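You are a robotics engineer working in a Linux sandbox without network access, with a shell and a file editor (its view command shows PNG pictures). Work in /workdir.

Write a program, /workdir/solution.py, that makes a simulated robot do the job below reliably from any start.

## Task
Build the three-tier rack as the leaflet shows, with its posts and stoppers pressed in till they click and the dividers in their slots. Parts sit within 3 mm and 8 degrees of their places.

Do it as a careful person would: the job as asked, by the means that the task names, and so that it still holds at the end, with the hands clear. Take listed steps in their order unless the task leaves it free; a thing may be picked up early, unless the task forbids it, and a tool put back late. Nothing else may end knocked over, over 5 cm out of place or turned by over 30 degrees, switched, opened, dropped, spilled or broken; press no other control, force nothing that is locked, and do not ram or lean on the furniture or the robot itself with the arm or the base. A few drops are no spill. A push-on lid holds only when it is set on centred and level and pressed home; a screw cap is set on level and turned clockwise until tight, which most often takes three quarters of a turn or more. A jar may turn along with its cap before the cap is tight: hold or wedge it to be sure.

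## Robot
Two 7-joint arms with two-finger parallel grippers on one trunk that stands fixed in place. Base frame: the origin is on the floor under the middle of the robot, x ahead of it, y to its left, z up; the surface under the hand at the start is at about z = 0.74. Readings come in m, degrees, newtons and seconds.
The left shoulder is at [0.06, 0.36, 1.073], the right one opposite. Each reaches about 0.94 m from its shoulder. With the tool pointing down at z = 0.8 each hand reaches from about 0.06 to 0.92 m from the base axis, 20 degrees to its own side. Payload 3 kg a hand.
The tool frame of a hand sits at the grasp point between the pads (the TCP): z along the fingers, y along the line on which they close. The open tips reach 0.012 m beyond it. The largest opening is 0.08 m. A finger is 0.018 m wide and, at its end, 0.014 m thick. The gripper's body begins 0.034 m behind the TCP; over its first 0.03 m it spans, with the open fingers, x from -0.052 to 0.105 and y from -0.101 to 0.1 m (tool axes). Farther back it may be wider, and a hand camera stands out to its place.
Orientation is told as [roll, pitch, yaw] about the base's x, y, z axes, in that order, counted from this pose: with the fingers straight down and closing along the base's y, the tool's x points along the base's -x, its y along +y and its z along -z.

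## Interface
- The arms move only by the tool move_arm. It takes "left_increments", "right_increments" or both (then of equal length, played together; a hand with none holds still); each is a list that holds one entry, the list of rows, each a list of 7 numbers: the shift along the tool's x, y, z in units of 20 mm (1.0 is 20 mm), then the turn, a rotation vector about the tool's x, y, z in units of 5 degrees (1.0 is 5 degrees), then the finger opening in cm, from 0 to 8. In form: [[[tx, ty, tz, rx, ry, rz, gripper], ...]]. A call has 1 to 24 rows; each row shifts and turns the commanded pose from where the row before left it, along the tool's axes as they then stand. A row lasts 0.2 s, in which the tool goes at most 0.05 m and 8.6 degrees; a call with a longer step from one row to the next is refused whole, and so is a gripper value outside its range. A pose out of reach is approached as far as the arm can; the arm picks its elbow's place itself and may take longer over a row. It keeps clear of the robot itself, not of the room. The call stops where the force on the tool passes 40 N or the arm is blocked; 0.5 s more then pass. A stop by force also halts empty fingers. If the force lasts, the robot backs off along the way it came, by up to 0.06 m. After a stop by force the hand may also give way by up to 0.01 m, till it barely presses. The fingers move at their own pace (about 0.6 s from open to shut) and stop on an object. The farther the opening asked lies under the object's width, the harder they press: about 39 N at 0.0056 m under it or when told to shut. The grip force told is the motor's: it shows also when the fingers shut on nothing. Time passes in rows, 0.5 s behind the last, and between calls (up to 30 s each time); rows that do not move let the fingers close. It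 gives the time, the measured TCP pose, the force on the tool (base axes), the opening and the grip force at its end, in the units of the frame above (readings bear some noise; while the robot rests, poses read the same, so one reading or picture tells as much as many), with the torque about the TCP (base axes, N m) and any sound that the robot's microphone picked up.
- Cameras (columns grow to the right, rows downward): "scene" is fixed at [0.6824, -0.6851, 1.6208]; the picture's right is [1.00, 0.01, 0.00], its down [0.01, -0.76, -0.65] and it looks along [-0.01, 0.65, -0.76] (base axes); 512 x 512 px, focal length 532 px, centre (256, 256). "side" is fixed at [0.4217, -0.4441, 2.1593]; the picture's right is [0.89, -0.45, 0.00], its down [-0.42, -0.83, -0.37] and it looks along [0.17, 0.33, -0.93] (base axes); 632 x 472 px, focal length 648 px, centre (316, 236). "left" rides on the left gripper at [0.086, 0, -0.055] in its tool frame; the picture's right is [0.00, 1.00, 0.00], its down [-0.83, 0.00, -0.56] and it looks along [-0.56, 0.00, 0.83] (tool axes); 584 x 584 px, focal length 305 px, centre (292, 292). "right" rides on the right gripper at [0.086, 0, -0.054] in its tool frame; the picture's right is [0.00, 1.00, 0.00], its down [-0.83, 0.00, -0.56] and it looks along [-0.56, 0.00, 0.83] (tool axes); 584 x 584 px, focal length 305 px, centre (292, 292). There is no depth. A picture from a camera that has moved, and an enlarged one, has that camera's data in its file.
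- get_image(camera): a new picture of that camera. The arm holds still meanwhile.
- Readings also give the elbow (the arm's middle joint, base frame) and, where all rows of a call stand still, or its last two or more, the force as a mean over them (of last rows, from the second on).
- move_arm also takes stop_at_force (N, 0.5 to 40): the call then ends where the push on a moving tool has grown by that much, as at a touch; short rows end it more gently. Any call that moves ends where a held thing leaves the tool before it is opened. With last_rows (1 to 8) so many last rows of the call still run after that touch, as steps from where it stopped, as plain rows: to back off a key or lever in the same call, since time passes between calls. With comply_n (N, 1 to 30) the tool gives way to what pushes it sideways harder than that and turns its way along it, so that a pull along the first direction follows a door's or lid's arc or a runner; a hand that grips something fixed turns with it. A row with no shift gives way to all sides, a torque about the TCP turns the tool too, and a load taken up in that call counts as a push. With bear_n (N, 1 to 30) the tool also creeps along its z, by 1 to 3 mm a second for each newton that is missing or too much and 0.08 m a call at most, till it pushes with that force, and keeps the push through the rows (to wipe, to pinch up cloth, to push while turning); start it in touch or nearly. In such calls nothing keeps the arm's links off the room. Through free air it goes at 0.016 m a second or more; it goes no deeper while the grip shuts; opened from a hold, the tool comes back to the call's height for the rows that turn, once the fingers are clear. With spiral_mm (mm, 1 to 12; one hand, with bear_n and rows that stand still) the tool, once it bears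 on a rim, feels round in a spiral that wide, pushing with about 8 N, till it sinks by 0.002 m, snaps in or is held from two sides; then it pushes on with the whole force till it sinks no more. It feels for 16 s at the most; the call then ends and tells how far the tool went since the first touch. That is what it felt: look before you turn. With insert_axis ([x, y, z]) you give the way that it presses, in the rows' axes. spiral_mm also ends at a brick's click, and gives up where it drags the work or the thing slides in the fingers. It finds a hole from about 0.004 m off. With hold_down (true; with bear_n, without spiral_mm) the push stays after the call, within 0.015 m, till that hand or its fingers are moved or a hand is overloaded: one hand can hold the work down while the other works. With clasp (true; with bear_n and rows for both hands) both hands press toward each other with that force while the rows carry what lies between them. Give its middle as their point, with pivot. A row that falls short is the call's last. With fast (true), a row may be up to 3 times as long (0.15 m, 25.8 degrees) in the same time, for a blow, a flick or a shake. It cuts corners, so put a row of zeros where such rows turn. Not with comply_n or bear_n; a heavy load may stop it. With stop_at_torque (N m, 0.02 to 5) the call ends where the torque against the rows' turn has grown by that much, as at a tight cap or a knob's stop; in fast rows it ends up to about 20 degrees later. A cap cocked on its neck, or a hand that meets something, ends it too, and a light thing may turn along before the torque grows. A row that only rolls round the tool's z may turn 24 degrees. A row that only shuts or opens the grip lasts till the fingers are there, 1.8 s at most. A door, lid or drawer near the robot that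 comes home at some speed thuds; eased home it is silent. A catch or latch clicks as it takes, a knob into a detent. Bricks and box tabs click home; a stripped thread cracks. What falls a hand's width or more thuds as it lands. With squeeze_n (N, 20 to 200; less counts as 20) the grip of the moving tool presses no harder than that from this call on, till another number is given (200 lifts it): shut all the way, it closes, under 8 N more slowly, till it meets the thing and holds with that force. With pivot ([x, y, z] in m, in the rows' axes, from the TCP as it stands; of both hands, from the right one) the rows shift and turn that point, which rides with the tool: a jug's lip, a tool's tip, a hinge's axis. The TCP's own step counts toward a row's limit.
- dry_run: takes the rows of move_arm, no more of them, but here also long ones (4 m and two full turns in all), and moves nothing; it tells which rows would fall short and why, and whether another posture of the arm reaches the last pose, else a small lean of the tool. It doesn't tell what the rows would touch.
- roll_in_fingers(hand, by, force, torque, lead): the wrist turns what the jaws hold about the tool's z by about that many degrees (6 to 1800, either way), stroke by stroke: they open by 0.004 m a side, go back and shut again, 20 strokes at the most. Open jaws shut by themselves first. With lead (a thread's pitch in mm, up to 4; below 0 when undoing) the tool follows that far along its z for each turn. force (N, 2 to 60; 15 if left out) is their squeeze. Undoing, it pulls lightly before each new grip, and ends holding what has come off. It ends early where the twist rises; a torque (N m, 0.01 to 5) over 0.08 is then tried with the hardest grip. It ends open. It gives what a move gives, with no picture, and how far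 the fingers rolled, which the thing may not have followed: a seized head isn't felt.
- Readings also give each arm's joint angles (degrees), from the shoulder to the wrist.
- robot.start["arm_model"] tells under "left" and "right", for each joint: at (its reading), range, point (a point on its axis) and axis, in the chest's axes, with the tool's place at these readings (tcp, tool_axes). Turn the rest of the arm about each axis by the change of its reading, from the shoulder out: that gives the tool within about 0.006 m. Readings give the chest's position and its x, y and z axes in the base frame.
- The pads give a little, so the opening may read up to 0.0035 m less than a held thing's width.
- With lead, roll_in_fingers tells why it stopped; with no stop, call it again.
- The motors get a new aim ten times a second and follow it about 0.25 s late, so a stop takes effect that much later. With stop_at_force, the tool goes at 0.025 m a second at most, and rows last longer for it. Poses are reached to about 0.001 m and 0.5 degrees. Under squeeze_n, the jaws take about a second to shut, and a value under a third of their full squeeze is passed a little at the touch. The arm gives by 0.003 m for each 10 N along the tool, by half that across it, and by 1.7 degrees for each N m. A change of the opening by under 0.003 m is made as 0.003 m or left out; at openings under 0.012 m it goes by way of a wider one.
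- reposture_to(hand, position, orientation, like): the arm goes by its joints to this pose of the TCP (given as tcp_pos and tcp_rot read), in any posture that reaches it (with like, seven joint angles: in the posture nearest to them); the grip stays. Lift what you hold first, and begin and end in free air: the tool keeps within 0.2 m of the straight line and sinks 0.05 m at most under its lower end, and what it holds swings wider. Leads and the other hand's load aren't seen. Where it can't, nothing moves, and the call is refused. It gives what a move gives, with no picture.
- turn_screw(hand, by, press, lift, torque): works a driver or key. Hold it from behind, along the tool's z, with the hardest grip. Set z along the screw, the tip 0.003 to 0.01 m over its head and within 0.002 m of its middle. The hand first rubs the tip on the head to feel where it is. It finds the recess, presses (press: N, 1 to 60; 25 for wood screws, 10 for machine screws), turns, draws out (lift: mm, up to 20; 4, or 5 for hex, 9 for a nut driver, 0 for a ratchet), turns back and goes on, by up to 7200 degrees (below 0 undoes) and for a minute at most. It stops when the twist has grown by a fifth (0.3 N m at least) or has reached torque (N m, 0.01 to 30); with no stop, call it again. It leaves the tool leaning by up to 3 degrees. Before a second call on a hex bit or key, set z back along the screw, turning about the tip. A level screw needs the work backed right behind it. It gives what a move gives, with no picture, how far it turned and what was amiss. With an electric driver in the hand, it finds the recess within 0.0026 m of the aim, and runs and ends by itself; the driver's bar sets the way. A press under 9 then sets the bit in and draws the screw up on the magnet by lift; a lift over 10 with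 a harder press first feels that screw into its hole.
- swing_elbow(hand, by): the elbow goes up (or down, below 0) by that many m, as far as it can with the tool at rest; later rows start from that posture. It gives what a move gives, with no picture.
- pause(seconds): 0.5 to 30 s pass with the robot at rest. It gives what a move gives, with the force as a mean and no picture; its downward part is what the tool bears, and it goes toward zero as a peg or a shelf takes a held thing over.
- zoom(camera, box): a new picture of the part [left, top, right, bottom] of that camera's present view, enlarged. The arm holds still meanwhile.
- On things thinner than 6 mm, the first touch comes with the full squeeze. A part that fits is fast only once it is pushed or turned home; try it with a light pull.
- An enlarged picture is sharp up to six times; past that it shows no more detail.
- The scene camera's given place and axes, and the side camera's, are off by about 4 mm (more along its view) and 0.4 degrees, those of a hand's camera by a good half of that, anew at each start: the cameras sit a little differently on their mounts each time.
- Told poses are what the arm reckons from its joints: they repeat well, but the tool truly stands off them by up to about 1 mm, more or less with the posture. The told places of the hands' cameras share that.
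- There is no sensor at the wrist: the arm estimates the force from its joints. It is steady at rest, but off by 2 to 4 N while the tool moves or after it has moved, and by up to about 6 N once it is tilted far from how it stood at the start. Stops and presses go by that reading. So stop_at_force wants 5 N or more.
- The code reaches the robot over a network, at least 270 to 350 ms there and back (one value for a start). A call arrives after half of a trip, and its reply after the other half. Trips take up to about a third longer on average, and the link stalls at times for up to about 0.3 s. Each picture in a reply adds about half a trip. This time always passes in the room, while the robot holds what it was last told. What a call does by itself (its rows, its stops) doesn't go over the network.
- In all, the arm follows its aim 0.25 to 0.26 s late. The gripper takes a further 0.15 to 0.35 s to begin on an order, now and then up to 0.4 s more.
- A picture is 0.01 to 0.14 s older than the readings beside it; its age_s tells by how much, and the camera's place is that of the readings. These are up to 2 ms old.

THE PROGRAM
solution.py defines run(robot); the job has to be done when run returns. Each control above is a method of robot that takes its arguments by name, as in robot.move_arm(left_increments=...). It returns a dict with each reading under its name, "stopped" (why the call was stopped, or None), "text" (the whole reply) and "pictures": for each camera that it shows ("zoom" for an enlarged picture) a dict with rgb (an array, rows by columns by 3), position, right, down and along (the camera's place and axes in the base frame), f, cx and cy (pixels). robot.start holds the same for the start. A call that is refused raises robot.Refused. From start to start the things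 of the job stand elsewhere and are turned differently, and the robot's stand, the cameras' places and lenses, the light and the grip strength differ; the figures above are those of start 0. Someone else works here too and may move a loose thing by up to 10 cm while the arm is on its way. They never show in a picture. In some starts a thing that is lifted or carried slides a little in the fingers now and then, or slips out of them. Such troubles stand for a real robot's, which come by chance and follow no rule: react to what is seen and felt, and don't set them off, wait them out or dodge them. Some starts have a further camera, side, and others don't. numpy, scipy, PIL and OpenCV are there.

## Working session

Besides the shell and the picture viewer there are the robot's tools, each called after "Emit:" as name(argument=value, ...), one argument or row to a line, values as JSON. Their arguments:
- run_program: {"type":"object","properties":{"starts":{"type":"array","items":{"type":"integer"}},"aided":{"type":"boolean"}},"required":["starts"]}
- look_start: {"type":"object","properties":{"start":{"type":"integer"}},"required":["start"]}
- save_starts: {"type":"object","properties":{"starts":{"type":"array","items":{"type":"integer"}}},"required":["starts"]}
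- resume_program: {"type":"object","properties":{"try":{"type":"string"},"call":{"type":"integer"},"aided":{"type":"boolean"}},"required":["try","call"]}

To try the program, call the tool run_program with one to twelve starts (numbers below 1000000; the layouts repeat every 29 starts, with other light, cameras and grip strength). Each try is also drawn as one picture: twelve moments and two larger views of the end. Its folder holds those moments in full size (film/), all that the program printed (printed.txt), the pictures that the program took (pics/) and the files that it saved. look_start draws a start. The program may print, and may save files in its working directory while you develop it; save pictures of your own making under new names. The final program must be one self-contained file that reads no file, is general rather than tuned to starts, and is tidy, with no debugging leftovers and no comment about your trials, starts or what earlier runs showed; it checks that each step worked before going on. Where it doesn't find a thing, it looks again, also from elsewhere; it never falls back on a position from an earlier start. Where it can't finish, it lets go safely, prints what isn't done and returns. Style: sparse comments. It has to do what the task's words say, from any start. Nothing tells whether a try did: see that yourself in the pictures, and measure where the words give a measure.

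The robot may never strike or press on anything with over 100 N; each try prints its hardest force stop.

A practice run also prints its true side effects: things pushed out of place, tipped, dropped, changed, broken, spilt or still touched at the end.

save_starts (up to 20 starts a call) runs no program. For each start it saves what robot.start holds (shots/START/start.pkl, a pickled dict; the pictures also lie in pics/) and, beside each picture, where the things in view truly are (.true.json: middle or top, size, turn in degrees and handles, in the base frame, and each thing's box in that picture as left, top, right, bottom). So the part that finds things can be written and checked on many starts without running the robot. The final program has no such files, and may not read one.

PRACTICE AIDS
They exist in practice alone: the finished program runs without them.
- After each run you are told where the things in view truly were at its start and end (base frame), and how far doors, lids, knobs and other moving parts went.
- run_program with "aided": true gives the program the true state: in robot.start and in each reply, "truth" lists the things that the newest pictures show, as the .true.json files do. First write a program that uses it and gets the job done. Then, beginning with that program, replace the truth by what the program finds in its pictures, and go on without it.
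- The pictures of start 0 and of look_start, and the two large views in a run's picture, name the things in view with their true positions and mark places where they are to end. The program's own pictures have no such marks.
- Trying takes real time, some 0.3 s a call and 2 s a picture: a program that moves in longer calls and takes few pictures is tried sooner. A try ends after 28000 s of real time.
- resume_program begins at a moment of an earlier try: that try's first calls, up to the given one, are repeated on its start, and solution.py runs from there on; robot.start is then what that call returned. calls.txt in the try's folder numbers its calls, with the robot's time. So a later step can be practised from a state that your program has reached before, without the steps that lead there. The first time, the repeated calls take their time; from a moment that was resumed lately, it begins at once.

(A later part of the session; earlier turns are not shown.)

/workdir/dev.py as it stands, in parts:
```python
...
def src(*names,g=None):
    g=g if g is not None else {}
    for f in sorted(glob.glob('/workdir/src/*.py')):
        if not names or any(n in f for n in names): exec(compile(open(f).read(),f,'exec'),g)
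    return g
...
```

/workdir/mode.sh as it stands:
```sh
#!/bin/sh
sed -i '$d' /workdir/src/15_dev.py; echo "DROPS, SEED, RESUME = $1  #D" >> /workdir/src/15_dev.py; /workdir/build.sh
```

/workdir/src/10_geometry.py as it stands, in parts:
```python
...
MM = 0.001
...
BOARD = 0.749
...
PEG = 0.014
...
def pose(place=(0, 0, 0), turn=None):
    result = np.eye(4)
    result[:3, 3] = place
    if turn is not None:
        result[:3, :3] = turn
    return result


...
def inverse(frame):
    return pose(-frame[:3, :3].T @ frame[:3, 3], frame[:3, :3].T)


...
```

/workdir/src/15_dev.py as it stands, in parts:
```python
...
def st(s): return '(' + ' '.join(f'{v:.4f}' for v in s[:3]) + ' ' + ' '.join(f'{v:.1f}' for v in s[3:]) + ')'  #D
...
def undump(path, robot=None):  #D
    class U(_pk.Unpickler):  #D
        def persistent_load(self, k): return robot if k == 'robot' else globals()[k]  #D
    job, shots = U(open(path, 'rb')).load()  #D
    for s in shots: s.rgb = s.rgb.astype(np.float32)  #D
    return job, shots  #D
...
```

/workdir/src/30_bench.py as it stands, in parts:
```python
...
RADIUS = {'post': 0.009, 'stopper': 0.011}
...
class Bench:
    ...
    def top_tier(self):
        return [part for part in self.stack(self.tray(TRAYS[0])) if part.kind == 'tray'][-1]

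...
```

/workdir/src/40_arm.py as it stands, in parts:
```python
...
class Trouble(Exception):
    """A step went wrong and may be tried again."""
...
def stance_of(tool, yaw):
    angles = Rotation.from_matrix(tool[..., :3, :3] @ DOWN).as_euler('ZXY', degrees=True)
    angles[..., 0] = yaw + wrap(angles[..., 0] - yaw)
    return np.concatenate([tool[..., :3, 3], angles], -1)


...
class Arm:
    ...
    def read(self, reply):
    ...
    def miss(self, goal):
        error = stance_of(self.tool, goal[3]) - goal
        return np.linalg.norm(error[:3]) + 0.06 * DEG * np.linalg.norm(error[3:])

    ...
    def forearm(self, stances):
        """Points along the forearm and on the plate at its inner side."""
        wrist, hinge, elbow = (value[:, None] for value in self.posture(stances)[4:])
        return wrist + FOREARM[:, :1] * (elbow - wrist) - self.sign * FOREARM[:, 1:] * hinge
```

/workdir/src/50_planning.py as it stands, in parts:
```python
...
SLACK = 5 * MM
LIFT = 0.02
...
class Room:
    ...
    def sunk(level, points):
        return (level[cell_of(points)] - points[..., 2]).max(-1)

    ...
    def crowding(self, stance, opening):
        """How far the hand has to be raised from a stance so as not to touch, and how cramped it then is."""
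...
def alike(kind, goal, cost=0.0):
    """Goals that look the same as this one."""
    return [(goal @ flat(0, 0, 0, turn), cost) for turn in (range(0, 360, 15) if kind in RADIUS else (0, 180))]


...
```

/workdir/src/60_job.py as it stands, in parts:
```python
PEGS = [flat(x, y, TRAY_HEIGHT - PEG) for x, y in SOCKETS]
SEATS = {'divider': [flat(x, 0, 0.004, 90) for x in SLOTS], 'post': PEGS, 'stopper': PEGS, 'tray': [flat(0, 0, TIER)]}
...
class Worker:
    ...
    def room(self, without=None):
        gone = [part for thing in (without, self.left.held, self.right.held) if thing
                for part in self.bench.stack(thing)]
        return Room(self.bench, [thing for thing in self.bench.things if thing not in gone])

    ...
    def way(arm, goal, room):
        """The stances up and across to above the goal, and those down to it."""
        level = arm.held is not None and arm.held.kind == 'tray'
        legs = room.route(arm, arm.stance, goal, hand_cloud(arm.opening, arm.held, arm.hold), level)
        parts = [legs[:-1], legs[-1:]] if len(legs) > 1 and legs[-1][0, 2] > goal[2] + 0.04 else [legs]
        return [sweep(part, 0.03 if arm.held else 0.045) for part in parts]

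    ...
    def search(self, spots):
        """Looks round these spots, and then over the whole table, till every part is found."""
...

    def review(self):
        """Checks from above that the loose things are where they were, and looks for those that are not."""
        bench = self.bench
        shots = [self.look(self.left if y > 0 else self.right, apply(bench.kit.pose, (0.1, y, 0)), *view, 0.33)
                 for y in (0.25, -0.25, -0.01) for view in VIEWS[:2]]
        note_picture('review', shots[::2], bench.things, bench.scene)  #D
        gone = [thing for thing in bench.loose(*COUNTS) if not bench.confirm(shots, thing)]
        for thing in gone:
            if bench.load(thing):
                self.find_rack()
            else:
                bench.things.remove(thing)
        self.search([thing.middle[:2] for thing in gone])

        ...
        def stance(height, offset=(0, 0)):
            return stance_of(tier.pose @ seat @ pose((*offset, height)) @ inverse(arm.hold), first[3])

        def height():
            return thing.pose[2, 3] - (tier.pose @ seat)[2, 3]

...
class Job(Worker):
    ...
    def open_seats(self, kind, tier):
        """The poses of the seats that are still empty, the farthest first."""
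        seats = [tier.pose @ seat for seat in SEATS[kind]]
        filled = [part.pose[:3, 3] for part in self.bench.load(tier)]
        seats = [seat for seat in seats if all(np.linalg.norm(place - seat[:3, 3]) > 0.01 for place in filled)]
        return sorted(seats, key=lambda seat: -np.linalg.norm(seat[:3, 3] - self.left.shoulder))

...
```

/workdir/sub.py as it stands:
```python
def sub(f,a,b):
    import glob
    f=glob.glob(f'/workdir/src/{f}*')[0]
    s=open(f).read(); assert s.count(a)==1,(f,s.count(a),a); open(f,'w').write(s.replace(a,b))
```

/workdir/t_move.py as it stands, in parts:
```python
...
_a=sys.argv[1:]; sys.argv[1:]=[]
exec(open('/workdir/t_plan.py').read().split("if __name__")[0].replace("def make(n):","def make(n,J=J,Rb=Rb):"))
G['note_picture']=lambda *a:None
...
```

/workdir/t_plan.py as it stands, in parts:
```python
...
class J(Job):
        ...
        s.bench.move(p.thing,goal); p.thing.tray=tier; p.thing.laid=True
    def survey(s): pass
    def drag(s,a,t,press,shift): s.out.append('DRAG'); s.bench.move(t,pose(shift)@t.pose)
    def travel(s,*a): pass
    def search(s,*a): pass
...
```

```bash
cd /workdir && sed -n 120,416p src/30_bench.py
```

```text
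            left, right = (np.clip(ends, 0, sums.shape[1] - 1).astype(int) for ends in (
                np.where(inside, cuts, np.inf).min(1), np.where(inside, cuts, -np.inf).max(1)))
            score += ((sums[rows, right] - sums[rows, left]) * inside.any(1)).sum(1)
        best = twists[np.argsort(-score)[:25]]
        mean, scatter = best.mean(0), 0.3 * scatter + 0.7 * (best - mean).T @ (best - mean) / len(best)
    turn = spin(mean[3:]) @ thing.pose[:3, :3]
    return centred(thing.kind, thing.colour, thing.middle + mean[:3], turn if turn[2, 2] > 0 else turn * (-1, 1, -1))


def levelled(divider, floor):
    """A fallen divider laid flat, if it is nearly so and the floor under it is even."""
    under = floor[cell_of(apply(divider.pose, divider.solids[0].cloud(0.006)))]
    if between(divider.pose[:3, 1] * np.sign(divider.pose[2, 1]), UP) > 10 or np.ptp(under) > MM:
        return divider
    long = square(divider.pose[:3, 0], UP)
    middle = np.append(divider.middle[:2], under.max() + 1.9 * MM)
    return centred('divider', 'yellow', middle, np.column_stack([long, UP, np.cross(long, UP)]))


def resting(thing, shift=8.0, rise=0.3, tilt=0.05):
    """How a thing that stands or lies somewhere may differ from its supposed pose."""
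    if thing.kind not in RADIUS:
        return Loose([thing], pose(thing.middle), spread((shift, shift, rise), (tilt, tilt, shift)))
    if thing.upright:
        return Loose([thing], pose(thing.pose[:3, 3]), spread((shift, shift, rise), (tilt, tilt, 0)))
    frame = flat(*thing.middle, heading(thing.pose[:3, 2]))
    return Loose([thing], frame, spread((shift, shift, rise), (0, 10 * tilt, 4 * shift)))


class Bench:
    """What is known of the things on the table."""

    def __init__(self):
        self.things = []
        self.kit = self.leaflet = None
        self.bare = np.zeros(CELLS, np.uint8)
        self.doubts = []

    @property
    def scene(self):
        return self.things + [thing for thing in (self.kit, self.leaflet) if thing]

    def loose(self, *kinds):
        return [thing for thing in self.things if thing.kind in kinds and thing.tray is None]

    def tray(self, colour):
        return next((thing for thing in self.things if thing.kind == 'tray' and thing.colour == colour), None)

    def load(self, tray):
        return [thing for thing in self.things if thing.tray is tray]

    def from_rack(self, thing):
        x, y, _ = np.abs(apply(inverse(self.tray(TRAYS[0]).pose), thing.middle))
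        return np.linalg.norm(np.maximum(np.subtract((x, y), SOCKETS[-1]), 0))

    def in_front(self, point):
        """Whether no holder stands between a point and the table's near edge."""
        return apply(inverse(self.kit.pose), point)[0] < 0.115

    def heights(self, things):
        top = np.full(CELLS, TABLE, np.float32)
        if self.leaflet:
            back, across = np.moveaxis((FLOOR - self.leaflet.pose[:2, 3]) @ self.leaflet.pose[:2, :2], -1, 0)
            top += np.clip(1.75 * back, 0, 0.265) * (np.abs(across) < 0.215)
        things, parts = things + [self.kit] * bool(self.kit), np.zeros_like(top)
        tilted = [thing for thing in things if thing.kind != 'stopper' and np.abs(thing.pose[2, :3]).max() < 0.995]
        for thing in tilted:
            skin = apply(thing.pose, SKINS[thing.kind])
            np.maximum.at(top, cell_of(skin), skin[:, 2])
        pieces = [apply(thing.pose, solid.points) for thing in things if thing not in tilted for solid in thing.solids]
        for corners in sorted(pieces, key=lambda corners: corners[:, 2].max()):
            outline = cv2.convexHull(np.rint((corners[:, 1::-1] - CORNER[::-1]) / CELL * 8).astype(np.int32))
            cv2.fillConvexPoly(parts, outline, float(corners[:, 2].max()), shift=3)
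        return np.maximum(top, parts)

    def ground(self, x, y):
        if self.kit is None:
            return BOARD
        local = apply(inverse(self.kit.pose), (x, y, BOARD))[:2]
        return max([TABLE] + [BOARD + solid.points[:, 2].max() for solid in FIXTURES
                              if (np.abs(local - solid.middle[:2]) < np.ptp(solid.points, axis=0)[:2] / 2).all()])

    def margin(self, stopper):
        """How far a stopper's centre of mass is from the nearest edge over which it could drop."""
        centre = apply(stopper.pose, 0.0205 * UP)
        lower = self.heights([]) < centre[2] - RADIUS['stopper'] - 6 * MM
        lower |= (self.bare == 0) & (FLOOR[..., 0] < self.kit.pose[0, 3])
        return np.linalg.norm(FLOOR[lower] - centre[:2], axis=1).min()

    def best_of(self, shots, guesses, instead=None, **freedom):
        """Fits each guess and gives the best with its score."""
        results, scene = [], [thing for thing in self.scene if thing is not instead]
        for thing in guesses:
            near = sorted((shot for shot in shots if len(shot.outline(thing, scene + [thing])[0]) > 8),
                          key=lambda shot: np.linalg.norm(shot.pose[:3, 3] - thing.middle))[:5]
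            seen, share = fit(near, scene + [thing], [resting(thing, **freedom)], (9, 5, 3, 2))[thing]
            results.append((thing, share * seen / (seen + 8)))
        return max(results, key=lambda result: result[1])

    def admit(self, shots, guesses, least, **freedom):
        thing, score = self.best_of(shots, guesses, **freedom)
        if score > least and not self.taken(*thing.middle[:2], thing.kind) and not self.buried(thing, []):
            self.things.append(thing)

    def buried(self, thing, others):
        return thing.middle[2] < cv2.erode(self.heights(others), disc(0.004))[cell_of(thing.middle)] - 4 * MM

    def confirm(self, shots, thing):
        """Corrects the pose of a loose thing. Tells whether it is still there, or too hidden to say otherwise."""
        guesses, freedom = [Thing(thing.kind, thing.colour, thing.pose)], {}
        if thing.kind in RADIUS and not thing.upright:
            bearings = heading(-thing.pose[:3, 2]) + np.arange(0, 360, 60 if thing.kind == 'stopper' else 180)
            guesses += [lying(thing.kind, thing.middle, bearing, tipped) for bearing in bearings
                        for tipped in ((90, 73) if thing.kind == 'stopper' else (90,))]
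            freedom = dict(rise=1, tilt=0.2)
        found, score = self.best_of(shots, guesses, thing, **freedom)
        note(f'   confirm {thing} {score:.2f} moved', mm(found.middle - thing.middle), 'lean', round(lean(found.pose)), 'turn', round(wrap(heading(found.pose[:3, 1]) - heading(thing.pose[:3, 1])), 1))  #D
        if score > 0.45:
            self.move(thing, found.pose)
        return score > 0.45 or sum(len(shot.outline(thing, self.scene)[0]) for shot in shots) < 30

    def stack(self, thing):
        """A thing with all that it carries."""
        return [thing] + [upper for part in self.load(thing) for upper in self.stack(part)]

    def move(self, thing, frame):
        motion = frame @ inverse(thing.pose)
        for part in self.stack(thing):
            moved = motion @ part.pose
            part.pose = pose(moved[:3, 3], Rotation.from_matrix(moved[:3, :3]).as_matrix())

    def missing(self, kind):
        return COUNTS[kind] - sum(thing.kind == kind for thing in self.things)

    def find_trays(self, shots, least=0.5):
        for colour in TRAYS:
            if self.tray(colour) is None:
                for guess in level_trays(shots, colour, BOARD):
                    self.admit(shots, [guess], least)

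    def top_tier(self):
        return [part for part in self.stack(self.tray(TRAYS[0])) if part.kind == 'tray'][-1]

    def find_rack(self, shots):
        """Follows the rack, by its top tier, to where it stands now."""
        base, tier = self.tray(TRAYS[0]), self.top_tier()
        former = tier.pose
        for guess in level_trays(shots, tier.colour, former[2, 3]):
            yaw = heading(former[:3, 0])
            frame = flat(*guess.pose[:3, 3], yaw + wrap(heading(guess.pose[:3, 0]) - yaw, 180))
            self.move(base, frame @ inverse(former) @ base.pose)
            group = Loose(self.stack(base), frame, spread((8, 8, 0), (0, 0, 8)))
            seen, share = fit(shots, self.scene, [group], (9, 5, 3, 2))[tier]
            if seen < 100 or share < 0.45:
                self.move(base, former @ inverse(tier.pose) @ base.pose)
        note('   rack moved', twist(inverse(former) @ tier.pose))  #D

    def free_holes(self, kind):
        """The poses in which a part of this kind could stand in its holder."""
        level = 0.0 if kind == 'divider' else HOLDER - PEG - BOARD
        holes = {'post': POST_HOLES, 'divider': DIVIDER_HOLES, 'stopper': STOPPER_HOLES}.get(kind, [])
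        return [frame for frame in (self.kit.pose @ flat(x, y, level) for x, y in holes)
                if not self.taken(*frame[:2, 3], kind)]

    def find_standing(self, shots):
        if self.missing('divider'):
            image = chart(shots, 'yellow', (HOLDER + 0.005, BOARD + 0.037))
            for x, y, yaw in peaks(image, 0.115, 0.003, 0.008, 60, 6, 0.25):
                if self.missing('divider') and not self.taken(x, y, 'divider'):
                    self.admit(shots, [Thing('divider', 'yellow', flat(x, y, BOARD, yaw))], 0.4)
        if self.missing('post'):
            image = chart(shots, 'white', (0.79, 0.805, 0.82, 0.835))
            for x, y, _ in peaks(image, 0.01, 0.01, 0.01, 1, 14, 0.25):
                if self.missing('post') and not self.taken(x, y, 'post'):
                    self.admit(shots, [Thing('post', 'white', flat(x, y, HOLDER - PEG))], 0.45)

    def taken(self, x, y, kind):
        return any(np.linalg.norm(thing.middle[:2] - (x, y)) < 0.014 for thing in self.loose(kind))

    def find_kit(self):
        """Places the board, the holders and the strip by the posts and dividers that stand in them."""
        seen = [np.array([thing.middle[:2] for thing in self.loose(kind)]) for kind in ('post', 'divider')]
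        if not all(len(points) for points in seen):
            return
        holes, points = np.array(POST_HOLES + DIVIDER_HOLES), np.vstack(seen)
        best = None
        for a, b in itertools.product(POST_HOLES, DIVIDER_HOLES):
            yaw = heading(seen[0][0] - seen[1][0]) - heading(np.subtract(a, b))
            turn = spin(UP * yaw * DEG)[:2, :2]
            shift = seen[0][0] - turn @ a
            gaps = np.linalg.norm((holes @ turn.T + shift)[:, None] - points, axis=2).min(0)
            misfit = np.minimum(gaps, 0.02).sum()
            if best is None or misfit < best[0]:
                best = misfit, flat(*shift, BOARD, yaw)
        self.kit = Thing('tray', 'wood', best[1])
        self.kit.solids = FIXTURES

    def find_leaflet(self, shots):
        image = cv2.morphologyEx(chart(shots, 'white', (TABLE,), self.things), cv2.MORPH_CLOSE, disc(0.03))
        image[np.abs(FLOOR[..., 1] - self.kit.pose[1, 3]) > 0.38] = 0
        image[FLOOR[..., 0] < self.kit.pose[0, 3] + 0.25] = 0
        for x, y, yaw in sorted(peaks(image, 0.42, 0.04, 0.015, 60, 3, 0.1)):
            leaflet = Thing('tray', 'white', flat(x, y, TABLE, wrap(yaw - 90, 180)) @ pose((-0.022, 0, 0)))
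            leaflet.solids = [LEAFLET]
            if fit(shots, self.scene + [leaflet], [resting(leaflet, 10)], (25, 12, 6, 3))[leaflet][1] > 0.2:
                self.leaflet = leaflet
                return

    def find_table(self, shots):
        seen = (chart(shots, 'wood', (TABLE,), self.things) > 0.5) | (np.abs(self.heights([]) - BOARD) < MM)
        self.bare = cv2.morphologyEx(seen.astype(np.uint8), cv2.MORPH_CLOSE, disc(0.02))

    def find_stoppers(self, shots):
        if not self.missing('stopper'):
            return
        hidden = [thing for thing in self.scene if thing is not self.kit]
        image = np.max([chart(shots, 'white', (z,), hidden) for z in (0.752, 0.761, 0.773)], axis=0)
        local = (FLOOR - self.kit.pose[:2, 3]) @ self.kit.pose[:2, :2]
        near = (np.abs(local[..., 0] - 0.16) < 0.27) & (np.abs(local[..., 1]) < 0.45)
        spots = [(x, y) for x, y, _ in peaks(image, 0.016, 0.016, 0.012, 1, 30, 0.2) if near[cell_of(np.array([x, y]))]]
        for x, y in spots[:self.missing('stopper') + 3] * 2:
            if self.missing('stopper') and not self.taken(x, y, 'stopper'):
                levels = {self.ground(x + a, y + b) for a, b in itertools.product((-0.008, 0.008), repeat=2)}
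                guesses = [lying('stopper', (x, y, level + RADIUS['stopper']), bearing)
                           for level in levels for bearing in range(0, 360, 60)]
                guesses += [Thing('stopper', 'white', hole) for hole in self.free_holes('stopper')
                            if np.linalg.norm(hole[:2, 3] - (x, y)) < 0.02]
                self.admit(shots, guesses, 0.5, rise=3, tilt=1)
        self.doubts += [spot for spot in spots if not self.taken(*spot, 'stopper')][:3]

    def clumps(self, shots, colour):
        """Clumps of points close above the known surfaces that show this colour from all sides, the largest first."""
        top, floor = self.heights(self.things), FLOOR[::2, ::2]
        ceiling = cv2.dilate(top, np.ones((81, 81), np.uint8))[::2, ::2, None] + 0.05
        levels = np.arange(TABLE + CELL, ceiling.max(), 2 * CELL)
        local = (floor - self.kit.pose[:2, 3]) @ self.kit.pose[:2, :2]
        near = (np.abs(local[..., 0] - 0.13) < 0.27) & (np.abs(local[..., 1]) < 0.62)
        grid = near[..., None] & (levels > top[::2, ::2, None]) & (levels < ceiling)
        cells = np.argwhere(grid)
        points = np.column_stack([floor[cells[:, 0], cells[:, 1]], levels[cells[:, 2]]])
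        votes = np.zeros((len(points), 5))
        for shot in shots:
            pixels, depth = shot.project(points)
            seen = np.flatnonzero(shot.within(pixels) & (depth > 0.05))
            column, row = pixels[seen].astype(int).T
            sight = points[seen] - shot.pose[:3, 3]
            counts = np.linalg.norm(sight, axis=1) < shot.free_range(self.scene, colour)[row // 3, column // 3]
            alike = cv2.dilate(shot.likeness(colour), np.ones((3, 3), np.uint8))[row, column] > 0.4
            votes[seen] += counts[:, None] * np.column_stack([~alike, alike, alike[:, None] * unit(sight)])
            keep = votes[:, 0] <= len(shots) / 4
            cells, points, votes = cells[keep], points[keep], votes[keep]
        keep = (votes[:, 1] > 3.5 * votes[:, 0]) & (np.linalg.norm(votes[:, 2:], axis=1) < 0.98 * votes[:, 1])
        grid[:] = False
        grid[tuple(cells[keep].T)] = True
        labels = ndimage.label(ndimage.binary_dilation(grid))[0][tuple(cells[keep].T)]
        sizes = np.bincount(labels, minlength=1)
        return [points[keep][labels == k] for k in np.argsort(-sizes) if sizes[k] > 12]

    def find_missing(self, shots, spot):
        """Takes in new pictures of a spot, round which other things may have been knocked about too."""
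        for thing in self.loose(*COUNTS):
            if np.linalg.norm(thing.middle[:2] - spot) < 0.15:
                if self.load(thing):
                    self.find_rack(shots[-3:])
                elif not self.confirm(shots[-3:], thing) and thing.kind != 'tray':
                    self.things.remove(thing)
        self.doubts = []
        self.find_trays(shots)
        self.find_strays(shots)
        self.find_stoppers(shots)

    def find_strays(self, shots):
        """Looks for the missing parts in any place and attitude."""
        wanted = [('tray', colour) for colour in TRAYS if self.tray(colour) is None]
        wanted += [(kind, colour) for kind, colour in (('divider', 'yellow'), ('post', 'white'), ('stopper', 'white'))
                   if self.missing(kind)]
        for kind, colour in wanted:
            results = []
            for clump in self.clumps(shots, colour)[:1 if kind == 'tray' else 5]:
                guesses = readings(kind, colour, clump)
                guesses += [shadowed(shots, self.scene, guess) for guess in guesses if kind not in RADIUS]
                thing, _ = self.best_of(shots, guesses, rise=6, tilt=5)
                results.append(self.best_of(shots, [thing], rise=6, tilt=5))
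                if kind == 'stopper' and thing.upright:
                    # On its head it looks the same but for the peg.
                    flipped = self.best_of(shots, [lying(kind, thing.middle, 0, 180)], rise=6, tilt=1)
                    results[-1] = flipped if flipped[1] > results[-1][1] - 0.08 else results[-1]
                note('   stray', kind, len(clump), clump.mean(0), mm(np.ptp(clump, axis=0)), f'{results[-1][1]:.2f}', thing.middle, 'lean', round(lean(thing.pose)))  #D
            floor = cv2.erode(self.heights(self.things), disc(0.004))
            for thing, score in sorted(results, key=lambda result: -result[1]):
                if thing.upright and any(part.tray and part.kind == kind
                                         and np.linalg.norm(part.middle - thing.middle) < 0.03 for part in self.things):
                    continue
                if score < 0.5 or self.buried(thing, self.things):
                    self.doubts.append(thing.middle[:2])
                elif self.missing(kind) and not self.taken(*thing.middle[:2], kind):
                    self.things.append(levelled(thing, floor) if kind == 'divider' else thing)
```

```bash
cd /workdir && cat src/15_dev.py | sed -n 44,68p | cut -c1-260; cat > e1.py <<'EOF'
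from sub import sub
sub('50', """    def sift(self""", """    def clears(self, arm, stances):
        \"\"\"At which of these stances the forearm keeps off everything.\"\"\"
        return self.sunk(self.broad, arm.forearm(stances)) < -0.07

    def sift(self""")
sub('50', "(self.sunk(self.broad, arm.forearm(stances[batch])) < -0.07)]", "self.clears(arm, stances[batch])]")
sub('50', "room.sunk(room.broad, arm.forearm(path)).max() < -0.07:", "room.clears(arm, path).all():")
sub('60', """            if cost < best[0] and np.vstack(self.way(arm, stance, room))[:, 2].max() < BOARD + 0.11:
""", """            if (cost < best[0] and room.clears(arm, stance).all()
                    and np.vstack(self.way(arm, stance, room))[:, 2].max() < BOARD + 0.11):
""")
sub('60', """                if arm.miss(stance(depth + LIFT)) < 5 * MM:
                    break
""", """                if self.room().crowding(stance(0), 2 * RADIUS.get(thing.kind, 0))[0] > 2 * SLACK:
                    raise Trouble(f'the {thing} has turned in the fingers')
                if arm.miss(stance(depth + LIFT)) < 5 * MM:
                    break
""")
sub('60', "if arm.clicked or height() < 3.5 * MM:", "if arm.clicked or height() < (PEG / 2 if thing.kind in RADIUS else 3.5 * MM):")
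sub('60', """            self.site, arm = base.pose, None
""", """            if kind == 'post' and len(self.open_seats(kind, tier)) == len(PEGS):
                # What has got beside the rack meanwhile is out of reach once the posts stand.
                self.review()
            self.site, arm = base.pose, None
""")
EOF
python3 e1.py; grep -n 'forearm' src/*.py | cut -c1-170
cat > t_x.py <<'EOF'
from dev import *
import os,glob
G=src(); globals().update(G); G['dump']=lambda *a:None
os.chdir('/tmp')
# crowding at the seat for every logged inspection
for f in sorted(glob.glob('/workdir/runs/031*/insp*.pkl')):
    job,shots=undump(f); arm=next(a for a in job.arms if a.held); t=arm.held; tier=job.bench.top_tier()
    seat=min((tier.pose@s for s in SEATS[t.kind]),key=lambda s:np.linalg.norm(s[:3,3]-t.pose[:3,3]))
    goal=min((g for g,_ in alike(t.kind,seat)),key=lambda g:-g[:3,0]@t.pose[:3,0])
    s=stance_of(goal@inverse(arm.hold),arm.stance[3]); r=job.room().crowding(s,2*RADIUS.get(t.kind,0))[0]
    if r>0.002: print(f[-25:],t,st(s),round(r*1000,1))
EOF
timeout 550 python3 t_x.py
```

```text
    for s in shots: s.rgb = s.rgb.astype(np.float32)  #D
    return job, shots  #D
def resumed(robot):  #D
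    if robot.start['t'] < 1: return None  #D
    path = min(_glob.glob(RESUME + '/job*.pkl') + _glob.glob(RESUME + '/trouble*.pkl'), key=lambda p: abs(int(p[-8:-4]) - robot.start['t']))  #D
    note('resumed', path, robot.start['t'])  #D
    job = undump(path, robot)[0]  #D
    for arm in job.arms: arm.read(robot.start)  #D
    if 'trouble' in path: job.recover(False)  #D
    return job  #D
_SP = {'rng': None, 'hold': None, 'left': None, 'count': 0}  #D
def spoil(arm, rows, options):  #D
    if not DROPS or not arm.held or options or arm.other.opening == 0: return  #D
    if _SP['rng'] is None: _SP['rng'] = np.random.default_rng(int(abs(arm.robot.start['right_tcp_pos'][0]) * 1e4) + SEED)  #D
    if _SP['hold'] is not arm.origin:  #D
        _SP['hold'] = arm.origin; r = _SP['rng']  #D
        _SP['left'] = int(r.integers(4, 24)) if r.random() < DROPS.get(arm.held.kind, 0) and _SP['count'] < DROPS['most'] else None  #D
    if _SP['left'] is not None:  #D
        k = _SP['left']; _SP['left'] -= len(rows)  #D
        if k < len(rows):  #D
            _SP['left'] = None; _SP['count'] += 1; note('SPOIL', arm.held); tail = len(rows) - k  #D
            rows[k + 1:] = [r for r in rows[k + 1:k + 4]] + [[0.0] * 7 for _ in range(4)]  #D
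            for r in rows[k:k + 4]: r[6] = min(arm.width * 100 + 1.2, 8)  #D
            del rows[24 * (k // 24 + 1):]  #D
DROPS, SEED, RESUME = {}, 0, ''  #D
src/40_arm.py:263:            forearm = unit(wrist - elbow)
src/40_arm.py:264:            forearm = 0.978 * forearm - 0.21 * square(up, forearm)
src/40_arm.py:265:            offset = square(forearm, pointing)
src/40_arm.py:268:            bend = np.minimum(bend, between(forearm, pointing))
src/40_arm.py:304:        forearm = self.forearm(stances).reshape(-1, 3)
src/40_arm.py:306:        return np.vstack([hand, forearm]), np.concatenate([radii, np.full(len(forearm), 0.075)])
src/40_arm.py:320:    def forearm(self, stances):
src/40_arm.py:321:        """Points along the forearm and on the plate at its inner side."""
src/50_planning.py:49:        """At which of these stances the forearm keeps off everything."""
src/50_planning.py:50:        return self.sunk(self.broad, arm.forearm(stances)) < -0.07
src/50_planning.py:93:                                           self.sunk(self.broad, arm.forearm(path)) + 0.08)
src/50_planning.py:292:            apart = np.linalg.norm(giver.forearm(mine)[0][:, None] - taker.forearm(stances[k])[0], axis=2).min()
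src/60_job.py:71:                  or room.sunk(room.broad, arm.forearm(stance)[0]) > -0.08):
src/60_job.py:255:                    and room.sunk(room.broad, helper.forearm(stances[k])[0]) < -0.08):
/031_start145/insp038.pkl white stopper (0.6949 -0.0854 1.0107 15.0 -0.0 -38.3) 4.7
/031_start145/insp039.pkl white stopper (0.6933 -0.0866 1.0097 15.3 0.3 -44.4) 5.6
/031_start145/insp043.pkl white stopper (0.6943 0.1143 1.0096 150.1 0.1 77.7) 2.1
/031_start147/insp047.pkl white stopper (0.6774 -0.0783 1.0108 -0.2 -0.0 -28.4) 3.9
/031_start147/insp049.pkl white stopper (0.6815 0.1248 1.0097 -75.2 -0.0 -43.8) 5.0
/031_start149/insp045.pkl white stopper (0.6629 0.0502 1.0092 135.9 0.0 68.0) 3.3
/031_start149/insp049.pkl white stopper (0.8057 0.0542 1.0085 -89.1 -0.0 -59.9) 4.9
/031_start149/insp050.pkl white stopper (0.8044 0.0566 1.0082 -89.1 1.0 -66.6) 4.6
/031_start149/insp051.pkl white stopper (0.8046 0.0559 1.0082 -88.8 0.8 -64.5) 4.9
/031_start149/insp052.pkl white stopper (0.8043 0.0565 1.0082 -88.9 1.2 -66.9) 4.7
/031_start149/insp053.pkl white stopper (0.8039 0.0564 1.0083 -88.7 0.9 -62.7) 5.0
/031_start149/insp054.pkl white stopper (0.8034 0.0586 1.0080 -88.3 1.2 -69.1) 4.5
/031_start149/insp055.pkl white stopper (0.8037 0.0565 1.0088 -88.3 0.8 -62.8) 4.4
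/031_start149/insp056.pkl white stopper (0.8024 0.0608 1.0085 -87.0 1.3 -70.7) 3.8
/031_start149/insp057.pkl white stopper (0.8027 0.0577 1.0089 -87.3 1.0 -63.5) 4.3
/031_start149/insp058.pkl white stopper (0.8027 0.0593 1.0081 -87.4 1.3 -66.5) 4.7
/031_start149/insp059.pkl white stopper (0.8033 0.0579 1.0083 -87.8 0.8 -63.5) 4.8
/031_start149/insp060.pkl white stopper (0.8024 0.0611 1.0081 -87.7 1.2 -69.6) 4.4
/031_start149/insp061.pkl white stopper (0.8027 0.0582 1.0089 -87.8 0.7 -62.5) 4.4
/031_start149/insp062.pkl white stopper (0.8042 0.0622 1.0078 -101.9 0.8 -73.1) 4.1
/031_start149/insp063.pkl white stopper (0.8052 0.0585 1.0087 -102.1 -0.2 -62.5) 4.5
/031_start149/insp064.pkl white stopper (0.8056 0.0610 1.0079 -102.4 -0.4 -69.7) 4.4
/031_start149/insp068.pkl white stopper (0.6685 -0.1511 1.0084 -163.2 -0.0 67.8) 4.1
/031_start151/insp048.pkl white stopper (0.6290 0.0635 1.0091 -59.8 -0.0 -42.5) 5.4
/031_start151/insp049.pkl white stopper (0.6281 0.0647 1.0087 -59.8 -0.1 -45.8) 5.7
/031_start151/insp051.pkl white stopper (0.7698 0.0654 1.0084 -89.7 -0.0 -44.5) 6.0
/031_start153/insp044.pkl white stopper (0.6311 0.0699 1.0089 135.2 0.0 67.9) 3.7
/031_start153/insp046.pkl white stopper (0.6311 -0.1313 1.0113 -150.0 -0.0 59.1) 2.3
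/031_start153/insp048.pkl white stopper (0.7733 0.0749 1.0122 -90.0 -0.0 -44.4) 2.4
/031_start153/insp055.pkl white stopper (0.7737 -0.1337 1.0110 90.3 0.0 -34.0) 3.7
/031_start155/insp046.pkl white stopper (0.6406 0.0618 1.0089 134.4 -0.0 59.6) 4.8
/031_start161/insp046.pkl white stopper (0.7243 0.0646 1.0090 -59.1 -0.0 -44.3) 5.7
/031_start163/insp047.pkl white stopper (0.6855 0.0614 1.0096 134.0 -0.0 60.0) 4.2
/031_start163/insp049.pkl white stopper (0.6797 -0.1420 1.0097 -150.9 -0.0 59.3) 4.2
/031_start164/insp045.pkl white stopper (0.7514 -0.0902 1.0094 75.0 -0.0 -43.6) 5.5
/031_start166/insp043.pkl white stopper (0.7365 0.0548 1.0090 -75.5 -0.0 -51.7) 5.7
/031_start168/insp040.pkl white stopper (0.6749 -0.1568 1.0095 75.3 -0.0 -44.9) 5.7
/031_start168/insp042.pkl white stopper (0.6708 0.0473 1.0091 -14.8 -0.0 -45.0) 5.9
/031_start169/insp040.pkl white stopper (0.6625 -0.1523 1.0091 -147.9 0.0 67.9) 4.0
/031_start169/insp042.pkl white stopper (0.6578 0.0535 1.0091 -72.9 0.0 -44.7) 5.9
/031_start169/insp045.pkl white stopper (0.7870 0.0491 1.0127 -162.7 0.2 68.9) 22.0
/031_start169/insp046.pkl white stopper (0.7905 0.0518 1.0136 -162.2 -0.3 60.0) 11.0
/031_start169/insp047.pkl white stopper (0.7903 0.0515 1.0128 -162.2 -0.7 59.9) 11.6
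/031_start169/insp048.pkl white stopper (0.7898 0.0524 1.0128 -161.8 -0.9 60.2) 12.0
```

```bash
cd /workdir && sed -n 100,153p src/10_geometry.py; cd runs; python3 - <<'EOF'
import glob,re
for f in sorted(glob.glob('031*/log.txt')+glob.glob('028*/log.txt')):
    L=open(f).read().split('\n'); kind='';out=[]
    for i,l in enumerate(L):
        if l.startswith('STEP'): kind=l.split()[1]
        if kind=='stopper' and l.startswith('   pressed'):
            j=max(k for k in range(i) if L[k].startswith('   down to'))
            m=re.search(r'\((\S+) (\S+) (\S+) (\S+) (\S+) (\S+)\)',L[i-1])
            fs=[re.search(r"force': (\d+)",x).group(1) for x in L[j:i] if 'stop_at_force' in x]
            out.append(f"p{float(m.group(6)):.0f} z{(float(m.group(3))-1)*1000:.1f} {L[j].split()[2]}>{l.split()[2]} {'/'.join(fs)}" if m else f"{L[j].split()[2]}!")
    print(f[:12],' | '.join(out))
EOF
```

```text
        low, high = self.points.min(0), self.points.max(0)
        axes = [np.linspace(a, b, int(np.ceil((b - a) / spacing)) + 1) for a, b in zip(low, high)]
        grid = np.stack(np.meshgrid(*axes), -1).reshape(-1, 3)
        depth = (grid @ self.planes[:, :3].T + self.planes[:, 3]).max(1)
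        return np.vstack([self.points[::1 + len(self.points) // 40], grid[(depth < 1e-5) & (depth > -0.6 * spacing)]])


def block(xs, ys, zs):
    return Solid(np.array(list(itertools.product(xs, ys, zs))) * MM)


def turned(profile, x=0.0, y=0.0):
    """A lathed piece from (height, radius) pairs in mm."""
    angles = np.arange(32) * np.pi / 16
    return Solid([(x + r * MM * np.cos(a), y + r * MM * np.sin(a), z * MM) for z, r in profile for a in angles])


def wall(along, across, side):
    corners = [(end * (along - inset), side * (across - inset - thick), z) for end in (-1, 1) for thick in (0, 3)
               for inset, z in ((0.9, 1.5), (0, 40.2))]
    return Solid(np.array(corners)[:, [0, 1, 2] if along > across else [1, 0, 2]] * MM)


SHAPES = {
    'tray': [block((-89, 89), (-59, 59), (1, 4))]
            + [wall(*size, side) for size in ((93, 63), (63, 93)) for side in (-1, 1)]
            + [turned([(0, 10.5), (40, 10.5)], x, y) for x, y in SOCKETS],
    'divider': [Solid([np.array([a * (59.5 - cut), b * (1.9 - cut), 20 + c * (19 + cut)]) * MM
                       for a, b, c in itertools.product((-1, 1), repeat=3) for cut in (0, 1)])],
    'post': [turned([(0, 5), (1.5, 6), (14, 6)]), turned([(14, 9), (79, 9)]), turned([(79, 5), (88, 5), (91, 3)])],
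    'stopper': [turned([(0, 5), (1.5, 6), (14, 6)]), turned([(14, 9), (17, 11), (28, 11), (33, 7)])],
}


class Thing:
    """A part of the kit. Its frame lies at its underside, or at the tip of its lower peg."""

    def __init__(self, kind, colour, frame):
        self.kind, self.colour, self.pose = kind, colour, frame
        self.solids = SHAPES[kind]
        self.tray = None
        self.failed, self.laid = [], False

    @property
    def middle(self):
        return apply(self.pose, UP * {'post': 0.0455, 'stopper': 0.0225}.get(self.kind, 0.02))

    @property
    def upright(self):
        return lean(self.pose) < 40

    def __str__(self):
        return f'{self.colour} {self.kind}'

028_start130 p-79 z8.0 1.9>0.6 16 | p78 z14.9 1.4>0.1 16 | p-61 z13.4 0.8>-0.2 16 | p-61 z14.6 2.0>0.6 16
028_start132 p-46 z9.9 1.6>0.2 16/24 | p-81 z10.5 1.6>-0.1 16 | p-45 z8.3 1.9>0.5 16/24
028_start134 p62 z5.1 2.4>-5.4 16/24/32 | p-65 z8.7 1.7>0.0 16 | p-62 z14.0 1.7>0.4 16
028_start135 p89 z13.9 1.3>0.2 16 | p-91 z7.7 1.9>0.4 16/24 | p-45 z9.6 1.2>0.3 16
028_start138 p-0 z13.4 1.4>-0.0 16/24 | p-52 z11.1 1.7>-0.6 16/24 | p90 z11.1 1.0>-0.2 16/24 | p-68 z15.8 3.3>1.9 16
028_start140 p60 z11.9 1.0>-0.4 16 | p-46 z8.4 1.5>0.1 16/24 | p-60 z12.1 2.0>1.0 16/24
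028_start141 p-52 z8.5 2.3>1.2 16/24 | p77 z10.9 1.3>-0.0 16 | p-62 z12.5 2.2>1.6 16/24/32 | p-62 z10.9 1.9>-0.0 16/24/32 | p-78 z12.5 1.6>0.4 16
028_start142 p-30 z15.6 1.4>0.1 16/24 | p-22 z14.2 1.4>-0.0 16/24 | p-75 z8.4 2.5>-1.4 16/24 | p-53 z9.2 1.5>0.6 16
028_start143 p60 z10.9 0.9>-0.5 16 | p-61 z11.5 2.5>1.1 16/24 | p-69 z14.1 2.2>0.7 16 | p68 z13.8 1.4>0.1 16/24
028_start144 p60 z8.8 1.7>0.6 16 | p90 z10.1 0.8>-0.1 16 | p-70 z14.2 2.1>0.3 16 | p-62 z13.6 1.2>-0.0 16
031_start145 p-45 z9.4 0.8>-0.5 16/24 | p79 z10.3 1.8>0.6 16 | p-79 z10.5 1.8>0.5 16 | p-61 z14.1 1.9>0.7 16
031_start147 p-28 z10.3 1.4>0.3 16 | p-46 z10.0 1.3>0.2 16/24 | p-46 z15.9 1.8>0.5 16 | p-79 z11.5 1.6>-0.6 16/24
031_start149 p69 z10.6 1.4>0.1 16/24 | p-63 z8.8 1.8>0.3 16 | p68 z9.5 1.1>-0.2 16 | p-61 z14.0 1.1>-0.6 16/24
031_start151 p-45 z15.9 1.4>0.5 16 | p-46 z8.8 1.4>0.2 16/24 | p-46 z9.9 2.3>0.5 16/24 | p-68 z14.7 1.2>0.1 16
031_start153 p68 z10.1 0.7>-0.1 16 | p59 z10.8 1.1>-0.2 16 | p-46 z11.3 1.9>-0.3 16/24 | p-35 z11.7 1.8>0.6 16
031_start155 p60 z10.1 3.1>0.2 16/24 | p80 z12.5 1.9>0.3 16 | p79 z13.1 1.7>0.4 16 | p-61 z14.5 1.7>0.4 16
031_start161 p-46 z9.2 1.6>0.4 16 | p59 z16.2 1.4>-0.0 16/24 | p-60 z14.1 1.2>-0.2 16/24 | p-70 z13.3 1.6>-0.3 16/24
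031_start163 p58 z10.2 3.4>0.7 16/24 | p60 z9.7 1.5>0.2 16 | p-35 z13.8 1.0>-0.2 16 | p-80 z12.7 1.8>0.4 16
031_start164 p-45 z9.1 1.1>-0.0 16/24 | p91 z12.6 1.2>-0.5 16/24 | p68 z15.2 1.4>0.1 16/24 | p-61 z14.6 1.8>0.6 16
031_start166 p-52 z9.8 2.0>1.0 16 | p67 z14.7 1.8>0.4 16 | p-61 z14.6 1.5>0.1 16 | p-45 z15.7 1.4>0.3 16
031_start168 p-46 z9.1 1.7>0.7 16/24 | p-45 z8.9 1.3>-0.1 16/24 | 1.2!
031_start169 p69 z9.1 1.3>-0.1 16/24 | p-46 z9.0 1.6>0.4 16 | p59 z13.6 1.4>0.1 16 | p78 z15.3 1.8>0.5 16
```

```bash
cd /workdir/runs && for s in 164 163; do echo == $s; grep -B3 'TROUBLE.*slipped' 031_start$s/log.txt | cut -c1-250;  grep -v '^      t' 031_start$s/log.txt | grep -A34 'TROUBLE.*slipped' | grep -v picture | cut -c1-170; done; python3 - <<'EOF'
import glob,re
for f in sorted(glob.glob('0*/log.txt')):
    L=open(f).read().split('\n')
    for i,l in enumerate(L):
        if l.startswith('TROUBLE') and 'slipped' in l and not any('SPOIL' in x for x in L[i-6:i]):
            j=max(k for k in range(i) if L[k].startswith('pick')) if any(x.startswith('pick') for x in L[:i]) else 0
            fo=next((x.strip() for x in L[i:i+30] if 'found' in x),'')
            print(f[:12],L[j][5:48],'|',L[i-1][6:42],re.findall(r'row \d+',L[i-1]),'|',fo[6:])
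EOF
```

```text
== 164
      t630 r (0.6271 -0.3462 0.8099 0.0 -0.1 22.1) err [0.0, 0.3, -0.3] [0.0, -0.1, 0.1] F [0.6, 0.0, 0.5] w 0.0039 q [1, 37, 0, 104, 0, 62, 1]   
   aim (0.7273 0.0094 0.9949 150.0 -0.1 22.0) 0.8
      t633 r (0.6452 -0.2837 0.8523 26.3 -0.1 7.1) err [-69.6, -248.7, -211.5] [-105.0, -0.0, -4.0] F [0.2, 0.3, 0.6] w 0.0 q [3, 28, 5, 113, -6, 46, -14]  stopped in row 7 (right hand): the held thing left the tool; the commanded pose is now the mea
TROUBLE the yellow divider slipped out 
TROUBLE the yellow divider slipped out 
search [ 0.6481 -0.2823] {'tray': 0, 'post': 0, 'divider': 1, 'stopper': 0}
   confirm white stopper 0.91 moved [0.8, 4.2, 0.0] lean 90 turn 0.0
   stray divider 2255 [ 0.6395 -0.2828  0.7772] [128.0, 72.0, 60.0] 0.92 [ 0.6415 -0.2805  0.7628] lean 86
   found yellow divider [ 0.6415 -0.2805  0.7628] lean 86
STEP divider teal [0.7272 0.0095 0.963 ]
pick yellow divider at [ 0.6415 -0.2805  0.7628] right cost 1.32 (0.6793 -0.2675 0.7767 18.0 -3.6 -0.4)
   confirm yellow divider 0.94 moved [-0.5, -0.6, -0.4] lean 86 turn 0.3
   grip (0.6788 -0.2680 0.7767 18.2 -3.6 -0.4) 0.050 cost 1.53
TROUBLE the fingers missed the yellow divider 
STEP divider teal [0.7272 0.0095 0.963 ]
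pick yellow divider at [ 0.6411 -0.2811  0.7624] right cost 1.65 (0.6028 -0.2930 0.7767 18.2 -3.6 -0.4)
   confirm yellow divider 0.15 moved [8.7, -13.0, 0.1] lean 86 turn -6.9
search [ 0.6411 -0.2811] {'tray': 0, 'post': 0, 'divider': 1, 'stopper': 0}
   confirm white stopper 0.83 moved [-3.4, -1.3, 0.1] lean 84 turn 2.0
   confirm white stopper 0.89 moved [-0.2, 0.2, -0.1] lean 90 turn -0.0
   stray divider 2266 [ 0.6429 -0.2988  0.7775] [128.0, 56.0, 60.0] 0.96 [ 0.6463 -0.2971  0.7618] lean 90
   found yellow divider [ 0.6463 -0.2971  0.7618] lean 90
TROUBLE the yellow divider is not where it was 
   confirm lavender tray 0.79 moved [0.5, -0.2, 0.2] lean 0 turn 0.1
   confirm white stopper 0.90 moved [0.3, 0.3, 0.7] lean 89 turn 0.6
   confirm white stopper 0.89 moved [0.2, -0.2, -0.1] lean 90 turn -2.0
   confirm white stopper 0.93 moved [-0.1, -0.3, 0.4] lean 88 turn -0.1
   confirm white stopper 0.86 moved [0.3, 0.3, -0.0] lean 90 turn 0.2
   confirm yellow divider 0.93 moved [0.0, -0.0, 0.3] lean 90 turn 0.0
STEP divider teal [0.7278 0.0092 0.9632]
pick yellow divider at [ 0.6463 -0.2972  0.7621] right cost 0.82 (0.6855 -0.2903 0.7747 9.7 -0.5 -0.7)
   confirm yellow divider 0.96 moved [-0.3, -0.2, 0.0] lean 90 turn 0.1
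   grip (0.6853 -0.2906 0.7747 9.7 -0.5 -0.8) 0.050 cost 0.86
== 163
      t736 l (0.5984 0.5704 1.1087 0.3 -0.4 -0.1) err [-1.6, 0.4, -1.3] [0.3, -0.4, -0.1] F [-1.0, -0.4, -0.5] w 0.0799 q [7, 4, -29, 108, 3, 68, -23]   
      t738 l (0.5981 0.5704 1.1090 0.2 -0.3 -0.1) err [-0.3, 0.0, 0.3] [-0.1, 0.1, 0.0] F [-0.4, -0.3, -0.1] w 0.0799 q [-18, 4, -4, 108, 1, 68, -22] elbow  
      t742 r (0.7003 -0.2844 0.9241 59.5 -0.1 0.1) err [-36.5, -180.1, -145.6] [-78.8, -0.1, -3.2] F [0.5, -0.1, -0.9] w 0.0 q [6, 26, 1, 105, 0, 49, -52]  stopped in row 13 (right hand): the held thing left the tool; the commanded pose is now the me
TROUBLE the yellow divider slipped out 
TROUBLE the yellow divider slipped out 
search [ 0.7024 -0.2808] {'tray': 0, 'post': 0, 'divider': 1, 'stopper': 0}
   confirm white stopper 0.88 moved [0.4, 1.5, -2.0] lean 89 turn 0.1
   confirm white stopper 0.90 moved [-0.6, 0.8, -1.0] lean 87 turn -0.9
   stray divider 1921 [ 0.6946 -0.29    0.7743] [108.0, 116.0, 56.0] 0.97 [ 0.6967 -0.291   0.7622] lean 91
   found yellow divider [ 0.6967 -0.291   0.7622] lean 91
STEP divider teal [ 0.7561 -0.0104  0.9633]
pick yellow divider at [ 0.6967 -0.291   0.7622] right cost 0.86 (0.6699 -0.3207 0.7747 47.8 0.6 0.1)
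   confirm yellow divider 0.93 moved [0.9, 0.8, 0.3] lean 91 turn -0.4
   grip (0.6708 -0.3199 0.7747 47.8 0.5 0.1) 0.050 cost 0.86
   handover 78 2.96 ('(0.5000 0.0000 1.1500 90.0 -45.0 0.0)', '(0.5157 0.0394 1.1513 -90.0 -45.0 -30.0)', [16.0, 0.0, 27.7, -173.9, -0.0, 46.6])
   pass 0.99 [-1.0, -0.0, 0.5, -0.7, -0.1, 0.1]
   aim (0.7562 -0.0102 0.9955 -0.8 -0.1 -29.9) 0.6
   watch 56 cost 2.23 (0.7559 -0.2092 1.1341 90.0 0.0 -36.0)
   inspect [('yellow divider', 243, 1.0), ('teal tray', 575, 0.96)] held [0.1, 0.0, -0.3, -0.0, 0.2, 0.0] tier [-1.1, -0.8, -0.0, 0.0, -0.0, -0.1] drift [-0.5, -0.1, -0.3
   down to 0.1 mm, aside [-0.1, 0.1]
   seated yellow divider 174 0.93 [-0.3, 0.4, 0.3, -0.0, 0.0, -0.2]
STEP stopper teal [ 0.8238 -0.1426  0.9853]
pick white stopper at [ 0.7623 -0.2038  0.7588] right cost 2.23 (0.7626 -0.2052 0.7647 99.8 0.0 -30.0)
   confirm white stopper 0.83 moved [-0.3, -1.2, 1.6] lean 90 turn 0.1
   grip (0.7623 -0.2064 0.7659 99.9 0.0 -30.0) 0.036 cost 2.15
   aim (0.6855 0.0614 1.0096 134.0 -0.0 60.0) 1.1
   watch 155 cost 7.86 (0.7389 0.2487 1.1339 -105.0 0.0 -36.0)
   inspect [('white stopper', 29, 0.97), ('teal tray', 510, 0.83)] held [0.2, -0.3, -0.0, 0.1, 2.7, -0.3] tier [1.1, 1.2, 0.0, -0.0, -0.0, 0.1] drift [-0.8, 0.5, 0.3, 0.1
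   down to 3.4 mm, aside [-0.3, -0.0]
   pressed to 0.7 mm, clicked True
STEP stopper teal [ 0.8227 -0.1413  0.9853]
pick white stopper at [ 0.6357 -0.0166  0.7766] left cost 2.62 (0.6342 -0.0169 0.7821 9.5 0.0 -30.0)
016_start62/ yellow divider at [ 0.6187 -0.2936  0.7693] | t251 r (0.6181 -0.2931 0.8110 0.6 -0 [] | yellow divider [ 0.6184 -0.2933  0.7684] lean 2
016_start75/ white stopper at [0.8573 0.0268 0.7601] lef | t198 l (0.7142 -0.0604 0.8219 -58.4  ['row 21'] | white stopper [ 0.6568 -0.0075  0.7636] lean 90
016_start75/ yellow divider at [ 0.6373 -0.4024  0.7695] | t991 r (0.6616 -0.1740 1.0302 3.3 -0 ['row 13'] | yellow divider [ 0.6479 -0.1757  0.7504] lean 85
016_start86/ white stopper at [0.6779 0.2045 0.7598] lef | t131 l (0.6701 0.0379 0.8003 -6.4 0. ['row 15'] | white stopper [ 0.7942 -0.0539  0.7602] lean 89
018_start93/ yellow divider at [ 0.6249 -0.2301  0.7692] | t164 r (0.7266 -0.0699 0.8416 0.4 -0 ['row 10'] | yellow divider [ 0.7272 -0.0774  0.7736] lean 77
018_start96/ yellow divider at [ 0.6328 -0.3141  0.7644] | t255 r (0.6020 -0.0736 0.9548 137.9  [] | yellow divider [ 0.6932 -0.0284  0.7774] lean 81
024_start102 yellow divider at [ 0.6364 -0.2654  0.7694] | t154 r (0.7388 -0.1067 0.8408 -4.3 - ['row 10'] | yellow divider [ 0.7402 -0.0862  0.7742] lean 82
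024_start102 yellow divider at [ 0.7402 -0.0862  0.7742] | t209 r (0.6822 -0.0517 0.8636 -21.7  ['row 4'] | yellow divider [ 0.7251 -0.0754  0.7765] lean 84
024_start102 white post at [0.6667 0.2792 0.7962] left c | t550 l (0.7750 0.0938 0.8830 -42.4 0 ['row 11'] | white post [0.7493 0.139  0.7982] lean 0
024_start103 white stopper at [ 0.6114 -0.1895  0.7596]  | t977 r (0.6087 -0.2145 0.8661 91.3 0 ['row 7'] | white stopper [ 0.6124 -0.2071  0.7597] lean 89
024_start106 white post at [0.5896 0.1988 0.7968] left c | t1002 l (0.6318 -0.0074 0.9978 -58.7 [] | white post [ 0.633  -0.0095  0.9254] lean 1
028_start143 yellow divider at [ 0.6575 -0.331   0.7693] | t714 r (0.6637 -0.3092 0.8366 7.6 0. ['row 4'] | yellow divider [ 0.659  -0.3292  0.7691] lean 6
031_start149 white stopper at [ 0.6277 -0.1908  0.76  ]  | t1254 r (0.7269 -0.3414 0.7940 -50.3 ['row 18'] | white stopper [ 0.7176 -0.2171  0.7598] lean 90
031_start163 yellow divider at [ 0.6711 -0.4253  0.7693] | t742 r (0.7003 -0.2844 0.9241 59.5 - ['row 13'] | yellow divider [ 0.6967 -0.291   0.7622] lean 91
031_start164 yellow divider at [ 0.6275 -0.3466  0.7682] | t633 r (0.6452 -0.2837 0.8523 26.3 - ['row 7'] | yellow divider [ 0.6415 -0.2805  0.7628] lean 86
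```

```bash
cd /workdir && ./mode.sh "{'divider': .1, 'post': .1, 'stopper': .15, 'tray': .12, 'most': 3}, 5, ''" && timeout 200 python3 - <<'EOF'
import re
s=open('t_plan.py').read()
if 'def review' not in s: open('t_plan.py','w').write(s.replace("    def survey(s): pass\n","    def survey(s): pass\n    def review(s): pass\n"))
EOF
python3 t_plan.py 13
```

```text
2359 solution.py
13 40s s*R9.5(0,-1)[129,15,3]>[-5,-55,28] t*R0.1(0,0) . . . . . . . . . . . . . . sR1.4(30,-46) sR2.4(-22,68) sL2.6(-22,68) s*R7.4(0,0)[50,0,3]>[150,-290,12] sR2.0(30,-60)
```

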